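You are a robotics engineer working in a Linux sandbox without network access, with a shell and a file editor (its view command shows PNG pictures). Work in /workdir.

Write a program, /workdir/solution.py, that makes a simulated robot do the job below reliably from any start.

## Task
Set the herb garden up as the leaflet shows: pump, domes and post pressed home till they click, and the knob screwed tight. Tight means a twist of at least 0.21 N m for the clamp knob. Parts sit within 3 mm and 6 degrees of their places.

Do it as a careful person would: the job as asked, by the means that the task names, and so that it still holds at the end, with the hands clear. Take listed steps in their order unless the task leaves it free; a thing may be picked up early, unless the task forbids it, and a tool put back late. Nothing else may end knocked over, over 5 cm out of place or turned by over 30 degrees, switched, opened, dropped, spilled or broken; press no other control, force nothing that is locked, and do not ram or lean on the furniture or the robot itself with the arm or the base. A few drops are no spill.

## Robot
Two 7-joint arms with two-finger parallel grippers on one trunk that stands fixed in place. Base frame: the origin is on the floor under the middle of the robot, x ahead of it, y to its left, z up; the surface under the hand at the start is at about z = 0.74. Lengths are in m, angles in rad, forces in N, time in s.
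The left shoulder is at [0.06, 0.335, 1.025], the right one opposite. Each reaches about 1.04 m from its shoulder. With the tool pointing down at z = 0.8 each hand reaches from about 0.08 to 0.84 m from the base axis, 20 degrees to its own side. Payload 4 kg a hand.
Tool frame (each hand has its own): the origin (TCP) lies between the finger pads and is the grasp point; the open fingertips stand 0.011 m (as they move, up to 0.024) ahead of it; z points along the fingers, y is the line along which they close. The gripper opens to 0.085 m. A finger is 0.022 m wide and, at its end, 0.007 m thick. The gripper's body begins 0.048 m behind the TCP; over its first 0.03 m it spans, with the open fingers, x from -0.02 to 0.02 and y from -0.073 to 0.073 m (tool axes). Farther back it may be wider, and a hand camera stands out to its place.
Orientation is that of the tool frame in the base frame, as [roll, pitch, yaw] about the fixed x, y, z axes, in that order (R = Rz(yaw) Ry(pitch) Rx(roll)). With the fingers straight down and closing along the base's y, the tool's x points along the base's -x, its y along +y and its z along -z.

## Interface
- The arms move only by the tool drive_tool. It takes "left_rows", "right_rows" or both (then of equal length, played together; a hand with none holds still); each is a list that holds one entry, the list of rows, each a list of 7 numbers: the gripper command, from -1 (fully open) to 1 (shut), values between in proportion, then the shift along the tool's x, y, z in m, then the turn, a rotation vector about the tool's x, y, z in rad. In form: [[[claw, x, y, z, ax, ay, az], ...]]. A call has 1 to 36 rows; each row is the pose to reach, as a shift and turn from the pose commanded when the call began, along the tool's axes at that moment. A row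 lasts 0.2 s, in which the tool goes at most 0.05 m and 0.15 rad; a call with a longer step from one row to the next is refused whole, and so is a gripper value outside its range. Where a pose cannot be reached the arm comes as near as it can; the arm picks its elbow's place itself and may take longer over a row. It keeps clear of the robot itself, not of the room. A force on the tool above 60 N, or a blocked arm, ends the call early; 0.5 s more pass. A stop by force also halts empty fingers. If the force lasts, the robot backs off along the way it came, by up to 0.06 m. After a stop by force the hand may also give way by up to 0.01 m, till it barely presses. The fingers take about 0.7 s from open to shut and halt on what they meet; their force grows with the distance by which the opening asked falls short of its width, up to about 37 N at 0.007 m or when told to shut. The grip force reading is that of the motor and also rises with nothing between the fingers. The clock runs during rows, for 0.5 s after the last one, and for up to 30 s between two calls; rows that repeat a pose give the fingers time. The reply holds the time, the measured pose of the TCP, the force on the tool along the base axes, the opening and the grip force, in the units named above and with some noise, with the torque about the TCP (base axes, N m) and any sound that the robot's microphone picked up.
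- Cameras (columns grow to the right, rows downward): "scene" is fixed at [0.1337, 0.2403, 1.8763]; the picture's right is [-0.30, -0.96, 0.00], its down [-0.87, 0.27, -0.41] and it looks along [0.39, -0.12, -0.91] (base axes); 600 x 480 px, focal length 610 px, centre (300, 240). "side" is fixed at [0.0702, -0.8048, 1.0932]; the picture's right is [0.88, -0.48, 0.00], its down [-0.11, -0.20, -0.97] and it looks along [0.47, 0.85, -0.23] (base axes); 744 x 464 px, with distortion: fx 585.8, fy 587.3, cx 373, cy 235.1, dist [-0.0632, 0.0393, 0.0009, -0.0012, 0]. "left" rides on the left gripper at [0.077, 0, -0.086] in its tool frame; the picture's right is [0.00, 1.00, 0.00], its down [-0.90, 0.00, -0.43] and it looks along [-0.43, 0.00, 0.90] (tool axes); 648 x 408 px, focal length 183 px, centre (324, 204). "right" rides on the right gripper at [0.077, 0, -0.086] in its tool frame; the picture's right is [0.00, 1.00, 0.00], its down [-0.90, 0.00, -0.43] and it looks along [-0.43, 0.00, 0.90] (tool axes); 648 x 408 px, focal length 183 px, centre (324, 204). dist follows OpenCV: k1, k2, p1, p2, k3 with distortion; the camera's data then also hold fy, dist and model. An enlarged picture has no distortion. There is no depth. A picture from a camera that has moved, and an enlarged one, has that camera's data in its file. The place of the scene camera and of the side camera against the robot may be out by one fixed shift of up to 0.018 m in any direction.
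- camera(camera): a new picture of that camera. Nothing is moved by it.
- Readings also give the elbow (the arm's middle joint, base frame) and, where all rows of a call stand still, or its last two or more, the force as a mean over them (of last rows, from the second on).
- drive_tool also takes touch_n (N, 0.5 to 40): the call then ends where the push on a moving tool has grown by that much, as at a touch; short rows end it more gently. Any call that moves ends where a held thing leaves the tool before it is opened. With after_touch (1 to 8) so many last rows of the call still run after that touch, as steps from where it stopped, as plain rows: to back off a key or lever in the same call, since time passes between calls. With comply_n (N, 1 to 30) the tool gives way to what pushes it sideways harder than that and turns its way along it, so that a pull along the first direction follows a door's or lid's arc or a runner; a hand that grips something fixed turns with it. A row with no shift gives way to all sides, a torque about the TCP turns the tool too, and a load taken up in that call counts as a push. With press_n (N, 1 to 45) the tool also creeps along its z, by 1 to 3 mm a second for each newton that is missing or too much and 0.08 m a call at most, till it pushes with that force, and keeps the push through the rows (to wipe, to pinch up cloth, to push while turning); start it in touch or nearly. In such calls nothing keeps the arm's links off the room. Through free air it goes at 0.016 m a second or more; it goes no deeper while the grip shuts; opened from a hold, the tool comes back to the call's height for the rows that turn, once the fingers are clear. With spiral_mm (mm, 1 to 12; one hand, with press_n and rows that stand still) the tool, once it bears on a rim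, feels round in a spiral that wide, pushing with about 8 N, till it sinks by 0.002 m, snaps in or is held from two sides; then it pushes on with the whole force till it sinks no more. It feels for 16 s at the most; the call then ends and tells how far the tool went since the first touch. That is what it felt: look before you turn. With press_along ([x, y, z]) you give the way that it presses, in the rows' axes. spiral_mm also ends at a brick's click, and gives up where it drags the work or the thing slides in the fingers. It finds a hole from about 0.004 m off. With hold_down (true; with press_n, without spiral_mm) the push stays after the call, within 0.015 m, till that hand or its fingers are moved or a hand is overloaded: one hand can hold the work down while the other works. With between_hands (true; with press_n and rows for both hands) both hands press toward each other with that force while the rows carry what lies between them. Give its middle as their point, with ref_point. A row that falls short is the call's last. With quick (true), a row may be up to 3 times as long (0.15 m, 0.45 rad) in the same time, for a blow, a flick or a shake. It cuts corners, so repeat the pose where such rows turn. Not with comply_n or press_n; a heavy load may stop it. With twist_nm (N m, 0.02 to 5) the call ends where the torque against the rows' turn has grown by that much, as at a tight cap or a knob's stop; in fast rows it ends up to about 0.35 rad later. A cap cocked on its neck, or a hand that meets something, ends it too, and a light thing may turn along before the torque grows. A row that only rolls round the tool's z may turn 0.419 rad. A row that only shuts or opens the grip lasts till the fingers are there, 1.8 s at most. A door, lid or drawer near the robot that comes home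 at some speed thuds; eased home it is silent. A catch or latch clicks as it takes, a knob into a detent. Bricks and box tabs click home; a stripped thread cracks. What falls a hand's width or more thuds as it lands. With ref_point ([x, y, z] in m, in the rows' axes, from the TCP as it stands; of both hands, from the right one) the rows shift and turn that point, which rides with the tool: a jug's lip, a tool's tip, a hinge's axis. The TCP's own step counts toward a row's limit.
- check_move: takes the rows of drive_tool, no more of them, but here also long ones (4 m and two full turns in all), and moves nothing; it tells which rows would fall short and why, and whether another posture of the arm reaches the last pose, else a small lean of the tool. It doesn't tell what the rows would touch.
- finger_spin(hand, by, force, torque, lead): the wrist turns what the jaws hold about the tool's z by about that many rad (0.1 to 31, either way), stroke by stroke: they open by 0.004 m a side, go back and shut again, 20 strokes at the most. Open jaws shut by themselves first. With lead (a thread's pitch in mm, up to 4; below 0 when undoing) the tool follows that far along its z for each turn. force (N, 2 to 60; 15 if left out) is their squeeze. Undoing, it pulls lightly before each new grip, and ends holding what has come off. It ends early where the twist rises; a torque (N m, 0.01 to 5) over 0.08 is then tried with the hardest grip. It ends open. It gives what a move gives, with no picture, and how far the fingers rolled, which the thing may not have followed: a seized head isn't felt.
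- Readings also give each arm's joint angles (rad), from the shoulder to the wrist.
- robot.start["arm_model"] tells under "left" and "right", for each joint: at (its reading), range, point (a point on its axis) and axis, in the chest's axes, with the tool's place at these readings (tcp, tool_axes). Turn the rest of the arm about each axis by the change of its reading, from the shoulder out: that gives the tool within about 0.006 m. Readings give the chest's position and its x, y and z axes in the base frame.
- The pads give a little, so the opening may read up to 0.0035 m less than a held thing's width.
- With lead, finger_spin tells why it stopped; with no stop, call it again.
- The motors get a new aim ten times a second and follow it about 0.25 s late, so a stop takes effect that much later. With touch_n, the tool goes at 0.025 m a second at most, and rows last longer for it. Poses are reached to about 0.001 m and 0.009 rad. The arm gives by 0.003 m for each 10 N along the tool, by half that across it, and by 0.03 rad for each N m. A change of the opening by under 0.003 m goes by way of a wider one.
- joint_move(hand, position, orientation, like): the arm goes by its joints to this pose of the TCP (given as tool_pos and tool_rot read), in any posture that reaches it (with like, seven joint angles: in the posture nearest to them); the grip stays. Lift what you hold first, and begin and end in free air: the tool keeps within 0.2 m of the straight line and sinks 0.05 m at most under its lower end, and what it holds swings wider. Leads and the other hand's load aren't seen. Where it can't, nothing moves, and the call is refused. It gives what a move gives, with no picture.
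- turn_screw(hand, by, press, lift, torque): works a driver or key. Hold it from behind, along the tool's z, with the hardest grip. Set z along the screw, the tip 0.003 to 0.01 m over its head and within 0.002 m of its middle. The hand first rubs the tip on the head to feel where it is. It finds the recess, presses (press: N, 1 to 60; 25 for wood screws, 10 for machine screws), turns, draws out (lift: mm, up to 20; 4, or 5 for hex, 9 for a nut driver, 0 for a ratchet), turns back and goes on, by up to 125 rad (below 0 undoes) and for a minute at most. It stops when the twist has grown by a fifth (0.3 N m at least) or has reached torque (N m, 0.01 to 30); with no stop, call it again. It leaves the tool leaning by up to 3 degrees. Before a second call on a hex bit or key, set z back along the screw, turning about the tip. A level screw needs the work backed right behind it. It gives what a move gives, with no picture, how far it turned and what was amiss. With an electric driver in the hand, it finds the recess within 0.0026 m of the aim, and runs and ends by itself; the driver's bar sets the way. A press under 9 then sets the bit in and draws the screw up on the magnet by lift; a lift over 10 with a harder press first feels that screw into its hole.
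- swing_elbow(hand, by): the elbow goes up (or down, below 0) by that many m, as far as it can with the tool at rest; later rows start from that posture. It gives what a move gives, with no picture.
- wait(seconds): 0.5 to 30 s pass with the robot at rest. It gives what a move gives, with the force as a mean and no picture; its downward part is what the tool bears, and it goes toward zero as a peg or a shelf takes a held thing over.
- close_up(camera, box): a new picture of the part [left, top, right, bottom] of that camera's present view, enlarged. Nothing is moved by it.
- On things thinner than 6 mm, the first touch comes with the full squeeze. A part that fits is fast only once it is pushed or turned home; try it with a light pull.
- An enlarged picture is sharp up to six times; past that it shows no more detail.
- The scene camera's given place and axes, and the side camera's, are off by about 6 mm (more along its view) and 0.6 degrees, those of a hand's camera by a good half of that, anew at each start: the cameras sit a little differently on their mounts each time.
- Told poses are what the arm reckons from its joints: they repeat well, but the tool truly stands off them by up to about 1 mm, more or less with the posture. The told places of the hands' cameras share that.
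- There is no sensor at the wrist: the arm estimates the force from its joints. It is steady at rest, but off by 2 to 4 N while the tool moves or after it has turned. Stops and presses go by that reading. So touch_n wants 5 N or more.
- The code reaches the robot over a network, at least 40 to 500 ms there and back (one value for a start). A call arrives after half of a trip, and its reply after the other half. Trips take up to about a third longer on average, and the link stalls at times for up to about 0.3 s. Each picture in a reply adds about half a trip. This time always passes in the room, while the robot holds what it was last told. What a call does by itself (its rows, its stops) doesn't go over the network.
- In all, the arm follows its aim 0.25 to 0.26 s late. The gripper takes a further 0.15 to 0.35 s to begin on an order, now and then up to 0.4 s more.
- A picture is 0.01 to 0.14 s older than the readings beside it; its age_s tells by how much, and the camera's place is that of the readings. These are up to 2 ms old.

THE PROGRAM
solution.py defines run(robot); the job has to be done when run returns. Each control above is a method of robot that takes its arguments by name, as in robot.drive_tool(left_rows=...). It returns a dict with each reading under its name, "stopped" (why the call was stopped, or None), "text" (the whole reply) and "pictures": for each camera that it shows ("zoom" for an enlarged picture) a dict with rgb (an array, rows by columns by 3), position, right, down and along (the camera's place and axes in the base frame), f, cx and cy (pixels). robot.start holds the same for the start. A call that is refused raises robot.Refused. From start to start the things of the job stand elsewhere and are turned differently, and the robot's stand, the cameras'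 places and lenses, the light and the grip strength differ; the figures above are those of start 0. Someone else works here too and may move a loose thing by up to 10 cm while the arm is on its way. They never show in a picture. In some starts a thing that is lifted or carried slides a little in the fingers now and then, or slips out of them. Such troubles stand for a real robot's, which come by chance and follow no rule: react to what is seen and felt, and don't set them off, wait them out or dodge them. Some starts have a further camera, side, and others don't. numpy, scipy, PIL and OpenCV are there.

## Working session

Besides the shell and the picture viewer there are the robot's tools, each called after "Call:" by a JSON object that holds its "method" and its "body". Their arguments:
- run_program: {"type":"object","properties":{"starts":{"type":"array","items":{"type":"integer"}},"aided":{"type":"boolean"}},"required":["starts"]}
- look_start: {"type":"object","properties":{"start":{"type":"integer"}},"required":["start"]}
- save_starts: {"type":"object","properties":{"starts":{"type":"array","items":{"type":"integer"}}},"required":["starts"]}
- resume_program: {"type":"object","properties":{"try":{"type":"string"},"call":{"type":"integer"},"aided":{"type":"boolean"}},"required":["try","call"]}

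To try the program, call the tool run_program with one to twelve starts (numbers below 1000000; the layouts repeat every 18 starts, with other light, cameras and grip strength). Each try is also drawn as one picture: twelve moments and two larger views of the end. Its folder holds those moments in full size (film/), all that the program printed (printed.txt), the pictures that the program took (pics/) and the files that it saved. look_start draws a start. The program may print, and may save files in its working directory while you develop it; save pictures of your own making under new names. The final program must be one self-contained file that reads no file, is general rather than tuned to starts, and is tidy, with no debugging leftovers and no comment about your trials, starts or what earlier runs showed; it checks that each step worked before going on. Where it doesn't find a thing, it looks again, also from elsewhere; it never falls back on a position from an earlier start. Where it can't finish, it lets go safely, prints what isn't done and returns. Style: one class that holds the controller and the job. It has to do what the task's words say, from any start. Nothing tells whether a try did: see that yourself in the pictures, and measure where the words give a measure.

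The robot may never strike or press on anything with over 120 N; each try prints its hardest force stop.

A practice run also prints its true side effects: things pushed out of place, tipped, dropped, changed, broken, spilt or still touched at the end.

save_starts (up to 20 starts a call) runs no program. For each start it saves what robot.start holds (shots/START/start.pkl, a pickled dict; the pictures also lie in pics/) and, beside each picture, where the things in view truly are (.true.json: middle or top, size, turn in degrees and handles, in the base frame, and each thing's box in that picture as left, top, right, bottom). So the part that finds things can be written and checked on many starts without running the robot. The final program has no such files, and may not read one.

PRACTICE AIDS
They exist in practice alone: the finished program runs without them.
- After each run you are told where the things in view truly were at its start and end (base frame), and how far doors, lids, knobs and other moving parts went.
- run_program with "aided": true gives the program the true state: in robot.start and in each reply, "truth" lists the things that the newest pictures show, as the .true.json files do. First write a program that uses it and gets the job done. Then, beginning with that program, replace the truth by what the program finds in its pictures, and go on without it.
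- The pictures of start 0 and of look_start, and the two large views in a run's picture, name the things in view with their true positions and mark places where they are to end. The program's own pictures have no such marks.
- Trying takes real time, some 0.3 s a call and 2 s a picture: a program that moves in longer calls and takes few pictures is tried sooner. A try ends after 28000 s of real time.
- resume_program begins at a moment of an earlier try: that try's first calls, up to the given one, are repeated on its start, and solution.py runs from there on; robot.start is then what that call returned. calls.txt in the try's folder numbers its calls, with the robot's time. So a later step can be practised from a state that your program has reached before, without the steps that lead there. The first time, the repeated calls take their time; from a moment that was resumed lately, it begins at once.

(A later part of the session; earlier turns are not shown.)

View /workdir/v/a.png

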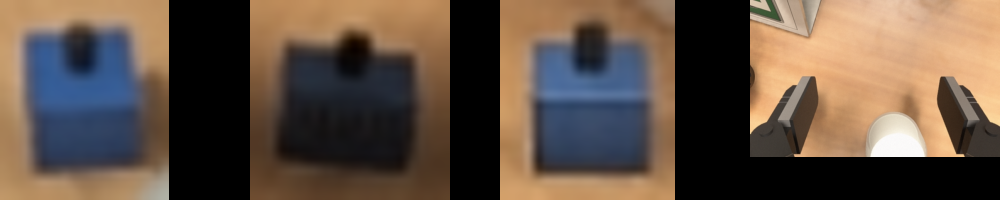

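```bash
cd /workdir && ls -la . src tools runs v | head -120
```

```text
.:
total 76
drwxr-xr-x  9 agent agent 4096 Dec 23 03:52 .
drwxr-xr-x 22 root  root  4096 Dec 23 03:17 ..
-rw-r--r--  1 agent agent 4496 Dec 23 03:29 base0.py
-rw-r--r--  1 agent agent 3655 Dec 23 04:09 dev.py
-rw-r--r--  1 agent agent 7107 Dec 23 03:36 exp1.py
-rw-r--r--  1 agent agent 7180 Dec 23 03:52 exp2.py
drwxr-xr-x  2 agent agent 4096 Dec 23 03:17 pics
drwxr-xr-x 24 agent agent 4096 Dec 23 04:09 runs
drwxr-xr-x 20 agent agent 4096 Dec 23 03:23 shots
-rw-r--r--  1 agent agent 5041 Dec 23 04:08 solution.py
drwxr-xr-x  2 agent agent 4096 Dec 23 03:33 src
drwxr-xr-x  3 agent agent 4096 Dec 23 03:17 start0
drwxr-xr-x  2 agent agent 4096 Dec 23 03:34 tools
drwxr-xr-x  2 agent agent 4096 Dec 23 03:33 v

runs:
total 96
drwxr-xr-x 24 agent agent 4096 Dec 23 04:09 .
drwxr-xr-x  9 agent agent 4096 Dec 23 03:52 ..
drwxr-xr-x  4 agent agent 4096 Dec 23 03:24 002_start0
drwxr-xr-x  4 agent agent 4096 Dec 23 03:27 003_start4
drwxr-xr-x  4 agent agent 4096 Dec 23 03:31 004_start4
drwxr-xr-x  4 agent agent 4096 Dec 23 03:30 004_start7
drwxr-xr-x  4 agent agent 4096 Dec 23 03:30 004_start8
drwxr-xr-x  4 agent agent 4096 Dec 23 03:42 005_start7
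drwxr-xr-x  4 agent agent 4096 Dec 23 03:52 006_start7
drwxr-xr-x  4 agent agent 4096 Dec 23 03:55 007_start7
drwxr-xr-x  4 agent agent 4096 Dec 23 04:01 008_start7
drwxr-xr-x  4 agent agent 4096 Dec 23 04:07 009_start7
drwxr-xr-x  4 agent agent 4096 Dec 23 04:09 010_start0
drwxr-xr-x  4 agent agent 4096 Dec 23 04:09 010_start1
drwxr-xr-x  4 agent agent 4096 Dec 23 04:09 010_start10
drwxr-xr-x  4 agent agent 4096 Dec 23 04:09 010_start11
drwxr-xr-x  4 agent agent 4096 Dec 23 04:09 010_start2
drwxr-xr-x  4 agent agent 4096 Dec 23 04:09 010_start3
drwxr-xr-x  4 agent agent 4096 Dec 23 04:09 010_start4
drwxr-xr-x  4 agent agent 4096 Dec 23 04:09 010_start5
drwxr-xr-x  4 agent agent 4096 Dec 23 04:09 010_start6
drwxr-xr-x  4 agent agent 4096 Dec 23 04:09 010_start7
drwxr-xr-x  4 agent agent 4096 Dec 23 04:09 010_start8
drwxr-xr-x  4 agent agent 4096 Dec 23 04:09 010_start9

src:
total 28
drwxr-xr-x 2 agent agent 4096 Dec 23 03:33 .
drwxr-xr-x 9 agent agent 4096 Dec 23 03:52 ..
-rw-r--r-- 1 agent agent  568 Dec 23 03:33 00_head.py
-rw-r--r-- 1 agent agent 4377 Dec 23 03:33 10_geometry.py
-rw-r--r-- 1 agent agent 6944 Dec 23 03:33 30_vision.py

tools:
total 16
drwxr-xr-x 2 agent agent 4096 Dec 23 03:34 .
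drwxr-xr-x 9 agent agent 4096 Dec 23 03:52 ..
-rw-r--r-- 1 agent agent 1729 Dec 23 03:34 calib_deck.py
-rw-r--r-- 1 agent agent  621 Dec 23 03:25 mont.py

v:
total 3820
drwxr-xr-x 2 agent agent    4096 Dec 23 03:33 .
drwxr-xr-x 9 agent agent    4096 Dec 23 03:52 ..
-rw-r--r-- 1 agent agent  124413 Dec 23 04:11 a.png
-rw-r--r-- 1 agent agent 1431127 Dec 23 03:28 b.png
-rw-r--r-- 1 agent agent 2327604 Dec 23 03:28 c.png
-rw-r--r-- 1 agent agent     256 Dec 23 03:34 mount4.npy
-rw-r--r-- 1 agent agent     256 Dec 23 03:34 mount7.npy
-rw-r--r-- 1 agent agent     256 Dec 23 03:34 mount8.npy
```

```bash
cd /workdir && for f in src/*.py dev.py base0.py; do echo "=== $f"; cat $f; done
```

```text
=== src/00_head.py
"""Sets up the herb garden: pump, deck, baskets, plugs, domes, post, hood and clamp knob."""
from functools import lru_cache
from itertools import product
from types import SimpleNamespace as Record

import cv2
import numpy as np
from numpy.linalg import inv, norm
from scipy import ndimage
from scipy.spatial import ConvexHull
from scipy.spatial.transform import Rotation

MM = 0.001
UP = np.array([0.0, 0.0, 1.0])
TABLE = 0.74
PROFILE = 40                # samples to each side of an edge
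FAINT_EDGE = 0.05           # the change of tone that counts as half an edge
=== src/10_geometry.py


# ---------------------------------------------------------------- geometry

def pose(position=(0, 0, 0), turn=(0, 0, 0)):
    """A 4 x 4 pose from a position and a rotation vector."""
    result = np.eye(4)
    result[:3, :3] = Rotation.from_rotvec(turn).as_matrix()
    result[:3, 3] = position
    return result


def upright(position, yaw=0.0):
    return pose(position, (0, 0, yaw))


def shifted(frame, shift):
    """The frame moved along the base axes."""
    return pose(shift) @ frame


def raised(frame, height):
    return shifted(frame, (0, 0, height))


def carry(frame, points):
    return np.asarray(points) @ frame[:3, :3].T + frame[:3, 3]


def turn_of(frame):
    return Rotation.from_matrix(frame[:3, :3]).as_rotvec()


def yaw_of(frame):
    """The heading of a frame whose y axis is about level."""
    return np.arctan2(-frame[0, 1], frame[1, 1])


def lean_of(frame):
    return np.arccos(np.clip(frame[2, 2], -1, 1))


def wrap(angle):
    return (angle + np.pi) % (2 * np.pi) - np.pi


def tool_pose(position, heading, tilt=0.0):
    """Fingers down, closing level, camera toward the heading; tilt swings the fingers that way."""
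    return upright(position, heading) @ pose(turn=(np.pi, 0, 0)) @ pose(turn=(0, tilt, 0))


def ring(radius, z, x=0.0, count=24):
    angles = np.arange(count) * 2 * np.pi / count
    return np.c_[x + radius * np.cos(angles), radius * np.sin(angles), np.full(count, z)] * MM


def rectangle(half_x, half_y, z, x=0.0, y=0.0):
    corners = ((-1, -1), (1, -1), (1, 1), (-1, 1))
    return np.array([(x + a * half_x, y + b * half_y, z) for a, b in corners]) * MM


def lathe(*profile):
    return np.vstack([ring(radius, z) for radius, z in profile])


def box(half_x, half_y, low, high, x=0.0, y=0.0, fillet=0.0):
    """The corner points of a box; a fillet rounds all of its edges."""
    core = np.vstack([rectangle(half_x - fillet, half_y - fillet, z, x, y)
                      for z in (low + fillet, high - fillet)])
    if not fillet:
        return core
    ball = np.vstack([ring(fillet * np.cos(a), fillet * np.sin(a), count=12)
                      for a in np.radians(np.arange(-90, 91, 30))])
    return (core[:, None] + ball).reshape(-1, 3)


def shape(solids, loops=(), spacing=2.0):
    """A body of convex solids, with extra outlines on its upper faces, sampled along its edges."""
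    edges, faces = [], []
    for points in solids:
        hull = ConvexHull(points)
        faces.append(np.unique(hull.equations.round(6), axis=0))
        for i, neighbours in enumerate(hull.neighbors):
            for k, j in enumerate(neighbours):
                first, second = hull.equations[i, :3], hull.equations[j, :3]
                if i < j and first @ second < 0.9999:
                    edges.append((*points[np.delete(hull.simplices[i], k)], first, second,
                                  first @ second < 0.75))
    for loop in loops:
        edges += [(a, b, UP, UP, True) for a, b in zip(loop, np.roll(loop, -1, axis=0))]
    samples = []
    for a, b, first, second, sharp in edges:
        length = norm(b - a)
        count = int(length / (spacing * MM) + 0.6)
        samples += [(*(a + (b - a) * (k + 0.5) / count), *((b - a) / length), *first, *second, sharp)
                    for k in range(count)]
    samples = np.array(samples)
    return Record(corners=np.vstack(solids), faces=faces, points=samples[:, :3], tangents=samples[:, 3:6],
                  sides=(samples[:, 6:9], samples[:, 9:12]), sharp=samples[:, 12] > 0)


def hidden(body, frame, points, eye):
    """Which of the points the body covers, as seen from the eye."""
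    back = inv(frame)
    points = carry(back, points)
    rays = carry(back, eye) - points
    covered = np.zeros(len(points), bool)
    for faces in body.faces:
        height = points @ faces[:, :3].T + faces[:, 3] + 0.15 * MM
        rate = rays @ faces[:, :3].T + 1e-12
        crossing = -height / rate
        enter = np.where(rate < 0, crossing, 0).max(axis=1)
        leave = np.where(rate > 0, crossing, 1).min(axis=1)
        covered |= enter < leave
    return covered


def distance_to(body, frame, points):
    """A lower bound on each point's distance from the body; below zero inside it."""
    points = carry(inv(frame), points)
    return np.min([(points @ faces[:, :3].T + faces[:, 3]).max(axis=1) for faces in body.faces], axis=0)
=== src/30_vision.py


# ---------------------------------------------------------------- pictures

def make_view(picture, mount=np.eye(4)):
    """A picture with its camera's pose (x right, y down, z along), corrected by the mount."""
    frame = np.eye(4)
    axes = np.array([picture["right"], picture["down"], picture["along"]]).T
    frame[:3, :3] = Rotation.from_matrix(axes).as_matrix()
    frame[:3, 3] = picture["position"]
    frame = frame @ mount
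    rgb = cv2.GaussianBlur(np.asarray(picture["rgb"], np.float32), (0, 0), 0.8)
    return Record(frame=frame, eye=frame[:3, 3], f=picture["f"], rgb=rgb, tones=tones_of(rgb), covers=[],
                  centre=np.array([picture["cx"], picture["cy"]]) - 0.5)


def tones_of(rgb):
    """Brightness and two colour differences, on a scale that makes little of shadows."""
    red, green, blue = np.moveaxis(np.log(rgb + 40), -1, 0)
    return np.stack([(red + green + blue) / 3, 2 * (red - green), 2 * (green - blue)], axis=-1)


def project(view, points):
    local = (np.asarray(points) - view.eye) @ view.frame[:3, :3]
    return view.centre + view.f * local[..., :2] / np.maximum(local[..., 2:], 1e-3)


def in_picture(view, pixels, margin=2):
    size = np.array(view.rgb.shape[1::-1])
    return np.all((pixels >= margin) & (pixels <= size - 1 - margin), axis=-1)


def sample(image, pixels):
    pixels = np.clip(pixels, -1e4, 1e4).astype(np.float32)
    return cv2.remap(image, pixels[..., 0], pixels[..., 1], cv2.INTER_LINEAR, borderMode=cv2.BORDER_REPLICATE)


def visible_edges(view, body, frame):
    """The points and tangents, in the body's axes, of its edges that the view should show."""
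    to_eye = carry(inv(frame), view.eye) - body.points
    first, second = (np.sum(side * to_eye, axis=1) > 0 for side in body.sides)
    index = np.flatnonzero((first != second) | (body.sharp & first))
    index = index[in_picture(view, project(view, carry(frame, body.points[index])))]
    for other, place in [(body, frame)] + view.covers:
        index = index[~hidden(other, place, carry(frame, body.points[index]), view.eye)]
    return body.points[index], body.tangents[index]


def edge_profiles(view, body, frame, pivot, reach):
    """Edge strength across each visible edge point, and how six small moves of the pivot shift it.

    Offsets count in PROFILE steps to either side, which together span the reach at the body.
    """
    points, tangents = visible_edges(view, body, frame)
    if not len(points):
        return np.zeros((0, 2 * PROFILE + 1)), np.zeros((0, 6))
    world = carry(frame, points)
    pixels = project(view, world)
    along = project(view, carry(frame, points + 1e-4 * tangents)) - pixels
    along /= norm(along, axis=1, keepdims=True) + 1e-12
    across = along[:, ::-1] * (1, -1)
    step = reach / PROFILE * view.f / np.median((world - view.eye) @ view.frame[:3, 2])
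    rates = np.empty((len(points), 6))
    for k, nudge in enumerate(np.eye(6) * 1e-5):
        moved = carry(pivot @ pose(nudge[:3], nudge[3:]) @ inv(pivot), world)
        rates[:, k] = np.sum((project(view, moved) - pixels) * across, axis=1) / (1e-5 * step)
    lines = pixels[:, None] + across[:, None] * (np.arange(-PROFILE, PROFILE + 1) * step)[:, None]
    colours = np.mean([sample(view.rgb, lines + along[:, None] * k) for k in (-3, -1.5, 0, 1.5, 3)], axis=0)
    blur = max(0.7 / step, 0.8)
    level = ndimage.gaussian_filter1d(colours, 4 * blur, axis=1, mode="nearest")
    slope = ndimage.gaussian_filter1d(colours, blur, axis=1, order=1, mode="nearest")
    jump = slope * 2.5 * np.hypot(blur, 1.1 / step)
    return norm(tones_of(level + 0.01 * jump) - tones_of(level), axis=-1) * 100, rates


def ridges(strength):
    """Marks each profile's peaks with a weight that levels off for strong edges."""
    peak = strength >= ndimage.maximum_filter1d(strength, 3, axis=1)
    peak[:, [0, -1]] = False
    return peak * strength ** 2 / (strength ** 2 + FAINT_EDGE ** 2) * (0.75 + 0.25 * np.tanh(2 * strength))


def search_move(strength, rates, spread):
    """The small move, within about the spread, that lays most edge points on edges."""
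    random = np.random.default_rng(0)
    marks, rows = ridges(strength), np.arange(len(rates))
    moves = np.vstack([np.zeros(6), random.uniform(-1, 1, (1500, 6)) * spread])
    for width, scatter in ((3.5, 0.2), (2.2, 0.1), (1.5, 0.04), (1.2, 0.0)):
        kernel = -0.5 * (np.arange(-9, 10)[None] / width) ** 2
        field = np.exp(ndimage.grey_dilation(np.log(marks + 1e-6), structure=kernel))
        offsets = np.clip(np.rint(moves @ rates.T).astype(int) + PROFILE, 0, 2 * PROFILE)
        scores = field[rows, offsets].mean(axis=1) - 0.01 * np.sum((moves / (spread + 1e-9)) ** 2, axis=1)
        best = moves[np.argsort(-scores)[:25]]
        moves = np.vstack([best, np.repeat(best, 24, axis=0) + random.normal(size=(600, 6)) * spread * scatter])
    return best[0]


def nearest_edges(strength, expected, width):
    """For each profile, the place and the weight of the best edge near the expected offset."""
    offsets, rows = np.arange(-PROFILE, PROFILE + 1), np.arange(len(strength))
    merit = ridges(strength) * np.exp(-0.5 * ((offsets - expected[:, None]) / width) ** 2)
    index = np.clip(merit.argmax(axis=1), 1, 2 * PROFILE - 1)
    before, at, after = (strength[rows, index + k] for k in (-1, 0, 1))
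    fraction = np.clip(0.5 * (before - after) / (before - 2 * at + after - 1e-9), -0.5, 0.5)
    return offsets[index] + fraction, merit[rows, index]


def fit(views, body, frame, spread, pivot=None, tolerance=0.5 * MM):
    """Lays the body's edges on those of the views; gives its pose and the share of edges found.

    The spread bounds the search: three shifts and three turns in the pivot's axes.
    """
    spread = np.array(spread, float)
    pivot = frame if pivot is None else pivot
    arms = np.abs(carry(inv(pivot) @ frame, body.corners)).max(axis=0)
    extent = spread[:3].max() + max(spread[3 + k] * np.delete(arms, k).max() for k in range(3))
    scale = 1.0
    while True:
        reach = max(1.2 * extent * scale, 8 * tolerance)
        found = [edge_profiles(view, body, frame, pivot, reach) for view in views]
        strength, rates = (np.vstack(part) for part in zip(*found))
        if len(rates) < 8:
            return frame, 0.0
        move = search_move(strength, rates, spread * scale)
        width = max(tolerance / reach * PROFILE, 1.5)
        for _ in range(5):
            offsets, weights = nearest_edges(strength, rates @ move, width)
            scaled = rates * spread / width
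            move = spread * np.linalg.solve((scaled.T * weights) @ scaled + 4 * np.eye(6),
                                            (scaled.T * weights) @ offsets / width)
        change = pivot @ pose(move[:3], move[3:]) @ inv(pivot)
        frame, pivot = change @ frame, change @ pivot
        if reach <= 8 * tolerance:
            return frame, float(weights.mean())
        scale *= 0.3
=== dev.py
import os; os.environ["OPENBLAS_NUM_THREADS"]="1"; os.environ["OMP_NUM_THREADS"]="1"
import glob,json,os,sys
from PIL import Image
for _f in sorted(glob.glob('/workdir/src/*.py')): exec(compile(open(_f).read(),_f,'exec'))
np.set_printoptions(precision=4,suppress=True,linewidth=170)
CAMF=np.eye(4); CAMF[:3,3]=[0.0768,0,-0.0865]; CAMF[:3,:3]=Rotation.from_matrix(np.array([[0,1,0],[-0.90283,0,-0.43],[-0.43,0,0.90283]]).T).as_matrix()
def pic(f):
    p=json.load(open(f[:-4]+'.json')); p['rgb']=np.array(Image.open(f).convert('RGB')); return p
def draw(view,items,k=2,crop=False,gamma=1):
    im=cv2.resize((255*(view.rgb/255)**gamma).astype(np.uint8),None,fx=k,fy=k,interpolation=cv2.INTER_CUBIC); A=[]
    for (body,fr),c in zip(items,[(255,0,0),(0,255,255),(255,255,0),(255,0,255)]*9):
        P,_=visible_edges(view,body,fr)
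        for u in (project(view,carry(fr,P))+0.5)*k-0.5: cv2.circle(im,(int(u[0]*16),int(u[1]*16)),12,c,-1,cv2.LINE_AA,4); A.append(u)
    if crop and A:
        lo=np.maximum(np.min(A,0)-30,0).astype(int); hi=(np.max(A,0)+30).astype(int); im=im[lo[1]:hi[1],lo[0]:hi[0]]
    return im
def sheet(ims,out,cols=3,size=(640,400),labels=None):
    rows=(len(ims)+cols-1)//cols; M=np.zeros((rows*size[1],cols*size[0],3),np.uint8)
    for i,im in enumerate(ims):
        s=min(size[0]/im.shape[1],size[1]/im.shape[0]); im=cv2.resize(im,(int(im.shape[1]*s),int(im.shape[0]*s)),interpolation=cv2.INTER_AREA if s<1 else cv2.INTER_CUBIC)
        y,x=(i//cols)*size[1],(i%cols)*size[0]; M[y:y+im.shape[0],x:x+im.shape[1]]=im
        if labels: cv2.putText(M,str(labels[i]),(x+3,y+14),0,0.5,(255,0,255),1,cv2.LINE_AA)
    Image.fromarray(M).save(out)
def backp(view,uv,fr=np.eye(4),axis=2,val=0):
    "pixel -> point (mm) on plane axis=val (mm) of frame fr"
    e=carry(inv(fr),view.eye); d=fr[:3,:3].T@view.frame[:3,:3]@np.r_[(np.array(uv)-view.centre)/view.f,1]
    return ((e+d*(val*MM-e[axis])/d[axis])/MM).round(2)
def rect(view,fr,a0,a1,b0,b1,val,axis=2,ppm=8,grid=5,stretch=True):
    "rectified picture of a plane of frame fr with mm ticks"
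    a=np.arange(a0,a1,1/ppm); b=np.arange(b1,b0,-1/ppm); A,B=np.meshgrid(a,b); L=[A,B]; L.insert(axis,np.full_like(A,val))
    im=sample(view.rgb,project(view,carry(fr,np.stack(L,-1)*MM)))
    if stretch: lo,hi=np.percentile(im,[1,99]); im=np.clip((im-lo)/(hi-lo),0,1)**stretch*255
    im=np.ascontiguousarray(im.astype(np.uint8))
    for x in range(int(np.ceil(a0/grid))*grid,int(a1),grid):
        u=int(round((x-a0)*ppm)); cv2.putText(im,str(x),(u-8,im.shape[0]-4),0,0.35,(255,0,255),1,cv2.LINE_AA)
        for y in range(int(np.ceil(b0/grid))*grid,int(b1),grid):
            v=int(round((b1-y)*ppm)); cv2.drawMarker(im,(u,v),(255,0,0),0,3); cv2.putText(im,str(y),(0,v+4),0,0.35,(255,0,255),1)
    return im
def peaks(view,fr,p0,p1,thr=0.02,w=2):
    "edge positions (mm) along a line in frame fr"
    p0=np.array(p0,float);p1=np.array(p1,float); n=int(norm(p1-p0)*10); ax=np.argmax(abs(p1-p0))
    P=p0+(p1-p0)*np.linspace(0,1,n+1)[:,None]; uv=project(view,carry(fr,P*MM)); d=uv[-1]-uv[0]; ppm=norm(d)/n; d/=norm(d)
    c=np.mean([sample(view.rgb,(uv+k*d[::-1]*(1,-1))[None]) for k in range(-w,w+1)],0)[0]; s=max(0.7/ppm,1)
    lv=ndimage.gaussian_filter1d(c,4*s,axis=0); g=ndimage.gaussian_filter1d(c,s,axis=0,order=1)*2.5*np.hypot(s,1.1/ppm)
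    m=norm(tones_of(lv+.01*g)-tones_of(lv),axis=-1)*100
    return ' '.join('%.1f(%.2f)'%(P[i,ax],m[i]) for i in range(2,n-1) if m[i]>thr and m[i]==m[max(0,i-4):i+5].max())
def mosaic(files):
    P=[pic(f) for f in files]; p=dict(P[0]); p['rgb']=np.vstack([np.hstack([P[0]['rgb'],P[1]['rgb']]),np.hstack([P[2]['rgb'],P[3]['rgb']])]); return p
=== base0.py
import numpy as np, time
from scipy.spatial.transform import Rotation as Rot
def down(yaw):
    # yaw 0: default pose (camera toward robot, closing along y)
    return Rot.from_euler('z',yaw).as_matrix()@np.diag([-1.,1,-1])
class B:
    def __init__(s,robot):
        s.r=robot; s.last=robot.start; s.claw={'left':-1,'right':-1}
        s.cmd={h:s.pose(h) for h in ('left','right')}
        s.T={}
        for t in robot.start.get('truth',[]): s.T.setdefault(t['name'].split()[-1],[]).append(t)
    def pose(s,h):
        return np.array(s.last[h+'_tool_pos']),Rot.from_euler('xyz',s.last[h+'_tool_rot']).as_matrix()
    def move(s,h,p=None,R=None,claw=None,step=0.045,tail=0,verbose=False,**kw):
        p0,R0=s.cmd[h]
        p=p0 if p is None else np.array(p,float); R=R0 if R is None else R
        if claw is not None: s.claw[h]=claw
        d=R0.T@(p-p0); w=Rot.from_matrix(R0.T@R).as_rotvec()
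        n=int(max(1,np.ceil(np.linalg.norm(d)/step),np.ceil(np.linalg.norm(w)/0.14)))
        rows=[[s.claw[h],*(d*k/n),*(w*k/n)] for k in range(1,n+1)]
        rows+=[rows[-1]]*tail
        rows=[[float(x) for x in r] for r in rows]
        s.last=s.r.drive_tool(**{h+'_rows':[rows]},**kw)
        s.cmd[h]=(p,R)
        e=s.pose(h)[0]-p
        if s.last['stopped'] or np.linalg.norm(e)>0.004 or kw: s.cmd[h]=s.pose(h)
        L=s.last
        print('t%.1f'%L['time'],h,np.round(p,4),'err',np.round(e*1000,1),'F',L[h+'_contact_force'],'w',L[h+'_grip_width'],L[h+'_grip_force'],L['stopped'],list(L['pictures']), s.extra())
        if verbose: print(L['text'], L.keys())
        return L
    def extra(s):
        return [l for l in s.last['text'].split('\n') if not l.startswith(('left_','right_','time','chest'))]
    def cam(s,h):
        p,R=s.pose(h)
        return p+R@[0.077,0,-0.086],R@np.array([[0,1,0],[-0.9028,0,-0.4302],[-0.4302,0,0.9028]]).T
    def zoom(s,h,pt,k):
        c,A=s.cam(h); q=A.T@(np.array(pt)-c); u=324+183.3*q[0]/q[2]; v=204+183.3*q[1]/q[2]
        w,hh=324/k,204/k
        u=np.clip(u,w,648-w);v=np.clip(v,hh,408-hh)
        r=s.r.close_up(camera=h,box=[int(u-w),int(v-hh),int(u+w),int(v+hh)])
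        return r['pictures']['zoom']
def frame(yaw,tilt=0):
    h=np.array([np.cos(yaw),np.sin(yaw),0]);Z=np.array([0,0,1.])
    z=-np.cos(tilt)*Z+np.sin(tilt)*h; x=np.cos(tilt)*h+np.sin(tilt)*Z
    return np.array([x,np.cross(z,x),z]).T
def rz(a): return Rot.from_euler('z',a).as_matrix()
class B2(B):
    def __init__(s,robot):
        super().__init__(robot)
        s.yt={}
        for h in ('left','right'):
            p,R=s.pose(h); y=np.arctan2(R[0,1],-R[1,1]); 
            s.yt[h]=(s.unwrap(h,p,y),np.arctan2(R[2,0],-R[2,2]))
            s.claw[h]=-1 if s.last[h+'_grip_width']>0.083 else (1 if s.last[h+'_grip_force']>5 else 1-2*s.last[h+'_grip_width']/0.085)
    def unwrap(s,h,p,y):
        az=np.arctan2(p[1]-(0.335 if h=='left' else -0.335),p[0]-0.06)
        return az+(y-az+np.pi)%(2*np.pi)-np.pi
    def go(s,h,p=None,yaw=None,tilt=None,w=None,step=0.04,tail=0,**kw):
        p0,R0=s.cmd[h]; y0,t0=s.yt[h]
        p=p0 if p is None else np.array(p,float)
        y1=y0 if yaw is None else s.unwrap(h,p,yaw); t1=t0 if tilt is None else tilt
        if w is not None: s.claw[h]=float(np.clip(1-2*w/0.085,-1,1))
        n=int(max(1,np.ceil(np.linalg.norm(p-p0)/step),np.ceil(np.hypot(y1-y0,t1-t0)/0.13)))
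        W=[(p0+(p-p0)*k/n,frame(y0+(y1-y0)*k/n,t0+(t1-t0)*k/n)) for k in range(1,n+1)]
        W+=[W[-1]]*tail
        while W:
            c,W=W[:36],W[36:]
            p0,R0=s.cmd[h]
            rows=[[float(x) for x in (s.claw[h],*(R0.T@(q-p0)),*Rot.from_matrix(R0.T@R).as_rotvec())] for q,R in c]
            s.last=s.r.drive_tool(**{h+'_rows':[rows]},**kw); s.cmd[h]=c[-1]
            if s.last['stopped']: break
        s.yt[h]=(y1,t1)
        e=s.pose(h)[0]-p; er=Rot.from_matrix(s.pose(h)[1]@frame(y1,t1).T).as_rotvec()
        if s.last['stopped'] or np.linalg.norm(e)>0.004 or 'press_n' in kw: s.cmd[h]=s.pose(h)
        L=s.last
        print('t%.1f'%L['time'],h[0],np.round(s.pose(h)[0],4),'e',np.round(e*1000,1),np.round(er*1000),'F',L[h+'_contact_force'],'M',L[h+'_wrist_torque'],'w',L[h+'_grip_width'],L[h+'_grip_force'],[x for x in s.extra() if 'joints allow' not in x])
        return L
    def truth(s,name=None,cam='scene'):
        T=s.r.camera(camera=cam)['truth']
        for t in T:
            if name and t['name'].split()[-1] in name: print('   TRUE',t['name'],t['centre'],t['yaw'],t['tilt'],t['foot_top_z'])
        return T
```

```bash
cd /workdir && cat solution.py | tail -32; echo ======; cat exp2.py | tail -60; ls runs/010_start0 runs/010_start0/pics; cat runs/010_start0/truth.json | head -c 1500; echo; ls runs/005_start7/pics | head -80
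```

```text
        W=[(p0+(p-p0)*k/n,frame(y0+(y1-y0)*k/n,t0+(t1-t0)*k/n)) for k in range(1,n+1)]
        W+=[W[-1]]*tail
        while W:
            c,W=W[:36],W[36:]
            p0,R0=s.cmd[h]
            rows=[[float(x) for x in (s.claw[h],*(R0.T@(q-p0)),*Rot.from_matrix(R0.T@R).as_rotvec())] for q,R in c]
            s.last=s.r.drive_tool(**{h+'_rows':[rows]},**kw); s.cmd[h]=c[-1]
            if s.last['stopped']: break
        s.yt[h]=(y1,t1)
        e=s.pose(h)[0]-p; er=Rot.from_matrix(s.pose(h)[1]@frame(y1,t1).T).as_rotvec()
        if s.last['stopped'] or np.linalg.norm(e)>0.004 or 'press_n' in kw: s.cmd[h]=s.pose(h)
        L=s.last
        print('t%.1f'%L['time'],h[0],np.round(s.pose(h)[0],4),'e',np.round(e*1000,1),np.round(er*1000),'F',L[h+'_contact_force'],'M',L[h+'_wrist_torque'],'w',L[h+'_grip_width'],L[h+'_grip_force'],[x for x in s.extra() if 'joints allow' not in x])
        return L
    def truth(s,name=None,cam='scene'):
        T=s.r.camera(camera=cam)['truth']
        for t in T:
            if name and t['name'].split()[-1] in name: print('   TRUE',t['name'],t['centre'],t['yaw'],t['tilt'],t['foot_top_z'])
        return T
import sys,json
def run(robot):
    sys.stdout=open('log.txt','w',buffering=1)
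    b=B2(robot)
    for h,s in(('left',1),('right',-1)):
        robot.close_up(camera=h,box=[204,190,444,341])
        b.go(h,w=0);robot.close_up(camera=h,box=[264,203,384,279])
        b.go(h,[0.36,s*0.42,1.08],s*1.6,w=0.085)
        b.go(h,[0.22,s*0.66,1.08],s*1.1)
    T=[]
    for y in (0,240):
        for x in (0,300): T+=robot.close_up(camera='scene',box=[x,y,x+300,y+240])['truth']
    json.dump(list({str(t):t for t in T}.values()),open('truth.json','w'))
======
        while W:
            c,W=W[:36],W[36:]
            p0,R0=s.cmd[h]
            rows=[[float(x) for x in (s.claw[h],*(R0.T@(q-p0)),*Rot.from_matrix(R0.T@R).as_rotvec())] for q,R in c]
            s.last=s.r.drive_tool(**{h+'_rows':[rows]},**kw); s.cmd[h]=c[-1]
            if s.last['stopped']: break
        s.yt[h]=(y1,t1)
        e=s.pose(h)[0]-p; er=Rot.from_matrix(s.pose(h)[1]@frame(y1,t1).T).as_rotvec()
        if s.last['stopped'] or np.linalg.norm(e)>0.004 or 'press_n' in kw: s.cmd[h]=s.pose(h)
        L=s.last
        print('t%.1f'%L['time'],h[0],np.round(s.pose(h)[0],4),'e',np.round(e*1000,1),np.round(er*1000),'F',L[h+'_contact_force'],'M',L[h+'_wrist_torque'],'w',L[h+'_grip_width'],L[h+'_grip_force'],[x for x in s.extra() if 'joints allow' not in x])
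        return L
    def truth(s,name=None,cam='scene'):
        T=s.r.camera(camera=cam)['truth']
        for t in T:
            if name and t['name'].split()[-1] in name: print('   TRUE',t['name'],t['centre'],t['yaw'],t['tilt'],t['foot_top_z'])
        return T
import sys
def run(robot):
    sys.stdout=open('log.txt','w',buffering=1)
    b=B2(robot); T={}
    for t in b.truth(): T.setdefault(t['name'].split()[-1],[]).append(t)
    C=lambda n,i=0:np.array([*T[n][i]['centre'][:2],0.74]); Y=lambda n:np.radians(T[n][0]['yaw'])
    U=lambda z:np.array([0,0,z/1000])
    a=Y('tank'); O=C('tank')+rz(a)@[0,-.0185,0]; TP=lambda x,y,z:O+rz(a)@np.array([x,y,z])/1000
    def pick(h,p,yaw,w,tilt=0,lift=120):
        q=b.cmd[h][0].copy(); z=max(q[2],p[2]+.12,0.93); b.go(h,[*q[:2],z]); b.go(h,[*p[:2],z],yaw,tilt,w=w); b.go(h,p+U(50)); b.zoom(h,p-U(20),3); b.go(h,p,step=.02); b.go(h,w=0); b.go(h,tail=2);b.go(h,p+U(lift),step=.02,tail=2)
    def put(h,p,yaw,name,w,press=0,hover=25,k=3):
        print('--',name)
        q=b.cmd[h][0].copy(); z=max(q[2],p[2]+hover/1000,0.92); b.go(h,[*q[:2],z]); b.go(h,[*p[:2],z],yaw); b.go(h,p+U(hover),step=.02,tail=2); b.zoom(h,p,k); b.truth(name,h)
        b.go(h,p-U(6),step=.003,touch_n=6); b.go(h,tail=2); b.truth(name,h)
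        if press:
            for f in (10,18,26,34):
                L=b.go(h,b.cmd[h][0]-U(30),step=.003,touch_n=f)
                if 'snap' in L['text']: break
            b.truth(name,h)
        if w: b.go(h,w=w); b.go(h,b.cmd[h][0]+U(40),step=.02); b.zoom(h,p-U(20),k);b.truth(name,h)
    def fingers(h):
        robot.close_up(camera=h,box=[204,190,444,341])
        b.go(h,w=0);robot.close_up(camera=h,box=[270,210,378,278]); b.go(h,w=0.085)

    h='right'
    i=int(np.argmin([t['centre'][0] for t in T['dome']]))
    b.go('left',[0.45,0.45,1.0])
    pick(h,C('dome',i)+U(28),0.6,0.075,0.2); put(h,TP(76,0,82+28),0.6,'dome',0.062,1)
    b.go(h,[0.45,-0.3,1.0]); h='left'
    g=TP(0,66.8,125)
    b.go(h,g+[-.08,0.03,.1],-0.0,1.0,w=.06);b.go(h,g+[-.06,0,.04]); b.go(h,g,step=.02); b.go(h,w=0); d=np.array([-.04,.05,0]); b.go(h,g+d,step=.006); b.go(h,w=.06); b.go(h,g+d+[-.06,0,.04]); b.go(h,[0.55,0.4,1.0],tilt=0)
    T['tank']=[t for t in b.truth(('tank','post'),h) if 'tank' in t['name']]
    a=Y('tank'); O=C('tank')+rz(a)@[0,-.0185,0]
    pick(h,C('hood')+rz(Y('hood'))@[0,.006,0]+U(26),Y('hood')+np.pi/2,0.055)
    b.zoom(h,b.cmd[h][0],1.5)
    b.go(h,[0.58,0.42,1.03]);put(h,TP(0,36,215+26),a+np.pi/2,'hood',0.055,hover=45)
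    b.go(h,[0.6,0.22,1.03]);b.go(h,[0.47,0.18,1.03],2.0)
    pick(h,C('knob')+U(27),2.0,0.055)
    b.go(h,[0.47,0.18,1.03]);put(h,TP(0,66.8,235+27),1.0,'knob',0,hover=25,k=4)
    for k in range(3):
        b.go(h,yaw=1.0-(k+1)*1.0,press_n=4,twist_nm=0.3); b.truth('knob',h)
    for k in range(2):
        b.last=robot.finger_spin(hand=h,by=25,force=20,torque=0.3,lead=1.25); print(b.last['time'],b.pose(h)[0],b.extra()); b.truth(('knob','tank'),h)
runs/010_start0:
calls.txt
film
film.png
log.txt
pics
printed.txt
solution.py
truth.json

runs/010_start0/pics:
000_left.json
000_left.png
000_right.json
000_right.png
000_scene.json
000_scene.png
000_side.json
000_side.png
001_zoom.json
001_zoom.png
003_zoom.json
003_zoom.png
008_zoom.json
008_zoom.png
010_zoom.json
010_zoom.png
015_zoom.json
015_zoom.png
016_zoom.json
016_zoom.png
017_zoom.json
017_zoom.png
018_zoom.json
018_zoom.png
[{"name": "herb garden tank", "centre": [0.664, 0.054, 0.78], "size": [0.25, 0.132, 0.08], "yaw": -110.0, "tilt": 0, "foot_top_z": [0.74, 0.82]}, {"name": "planting deck", "centre": [0.439, 0.265, 0.746], "size": [0.238, 0.084, 0.012], "yaw": -105.0, "tilt": 0, "foot_top_z": [0.74, 0.752]}, {"name": "net basket", "centre": [0.426, -0.295, 0.765], "size": [0.054, 0.054, 0.05], "yaw": 106.0, "tilt": 0, "foot_top_z": [0.74, 0.79]}, {"name": "basil seed plug", "centre": [0.716, -0.123, 0.769], "size": [0.033, 0.033, 0.058], "yaw": -72.0, "tilt": 0, "foot_top_z": [0.74, 0.798]}, {"name": "net basket", "centre": [0.499, -0.051, 0.765], "size": [0.054, 0.054, 0.05], "yaw": -159.0, "tilt": 0, "foot_top_z": [0.74, 0.79]}, {"name": "basil seed plug", "centre": [0.661, -0.217, 0.769], "size": [0.033, 0.033, 0.058], "yaw": 20.0, "tilt": 0, "foot_top_z": [0.74, 0.798]}, {"name": "net basket", "centre": [0.393, -0.089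, 0.765], "size": [0.054, 0.054, 0.05], "yaw": 159.0, "tilt": 0, "foot_top_z": [0.74, 0.79]}, {"name": "basil seed plug", "centre": [0.744, -0.195, 0.769], "size": [0.033, 0.033, 0.058], "yaw": -84.0, "tilt": 0, "foot_top_z": [0.74, 0.798]}, {"name": "grow light hood", "centre": [0.79, 0.466, 0.75], "size": [0.22, 0.104, 0.02], "yaw": 12.0, "tilt": 0, "foot_top_z": [0.74, 0.76]}, {"name": "water pump", "centre": [0.622, 0.377, 0.755], "size": [0.032, 0.026, 0.03], "yaw": 40.0, "tilt": 0, "foot_top_z": [0.74, 0.77]}, {"name": "grow dome", "centre": [0.563, -0.15, 0.76], "size":
000_left.json
000_left.png
000_right.json
000_right.png
000_scene.json
000_scene.png
000_side.json
000_side.png
004_zoom.json
004_zoom.png
006_zoom.json
006_zoom.png
012_zoom.json
012_zoom.png
014_zoom.json
014_zoom.png
020_zoom.json
020_zoom.png
031_zoom.json
031_zoom.png
032_left.json
032_left.png
035_left.json
035_left.png
042_left.json
042_left.png
046_zoom.json
046_zoom.png
047_left.json
047_left.png
052_zoom.json
052_zoom.png
062_zoom.json
062_zoom.png
063_left.json
063_left.png
067_left.json
067_left.png
070_zoom.json
070_zoom.png
071_left.json
071_left.png
078_zoom.json
078_zoom.png
088_zoom.json
088_zoom.png
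089_right.json
089_right.png
093_right.json
093_right.png
096_zoom.json
096_zoom.png
097_right.json
097_right.png
102_zoom.json
102_zoom.png
112_zoom.json
112_zoom.png
113_right.json
113_right.png
117_right.json
117_right.png
120_zoom.json
120_zoom.png
121_right.json
121_right.png
126_zoom.json
126_zoom.png
135_zoom.json
135_zoom.png
136_right.json
136_right.png
140_right.json
140_right.png
146_right.json
146_right.png
149_zoom.json
149_zoom.png
150_right.json
150_right.png
```

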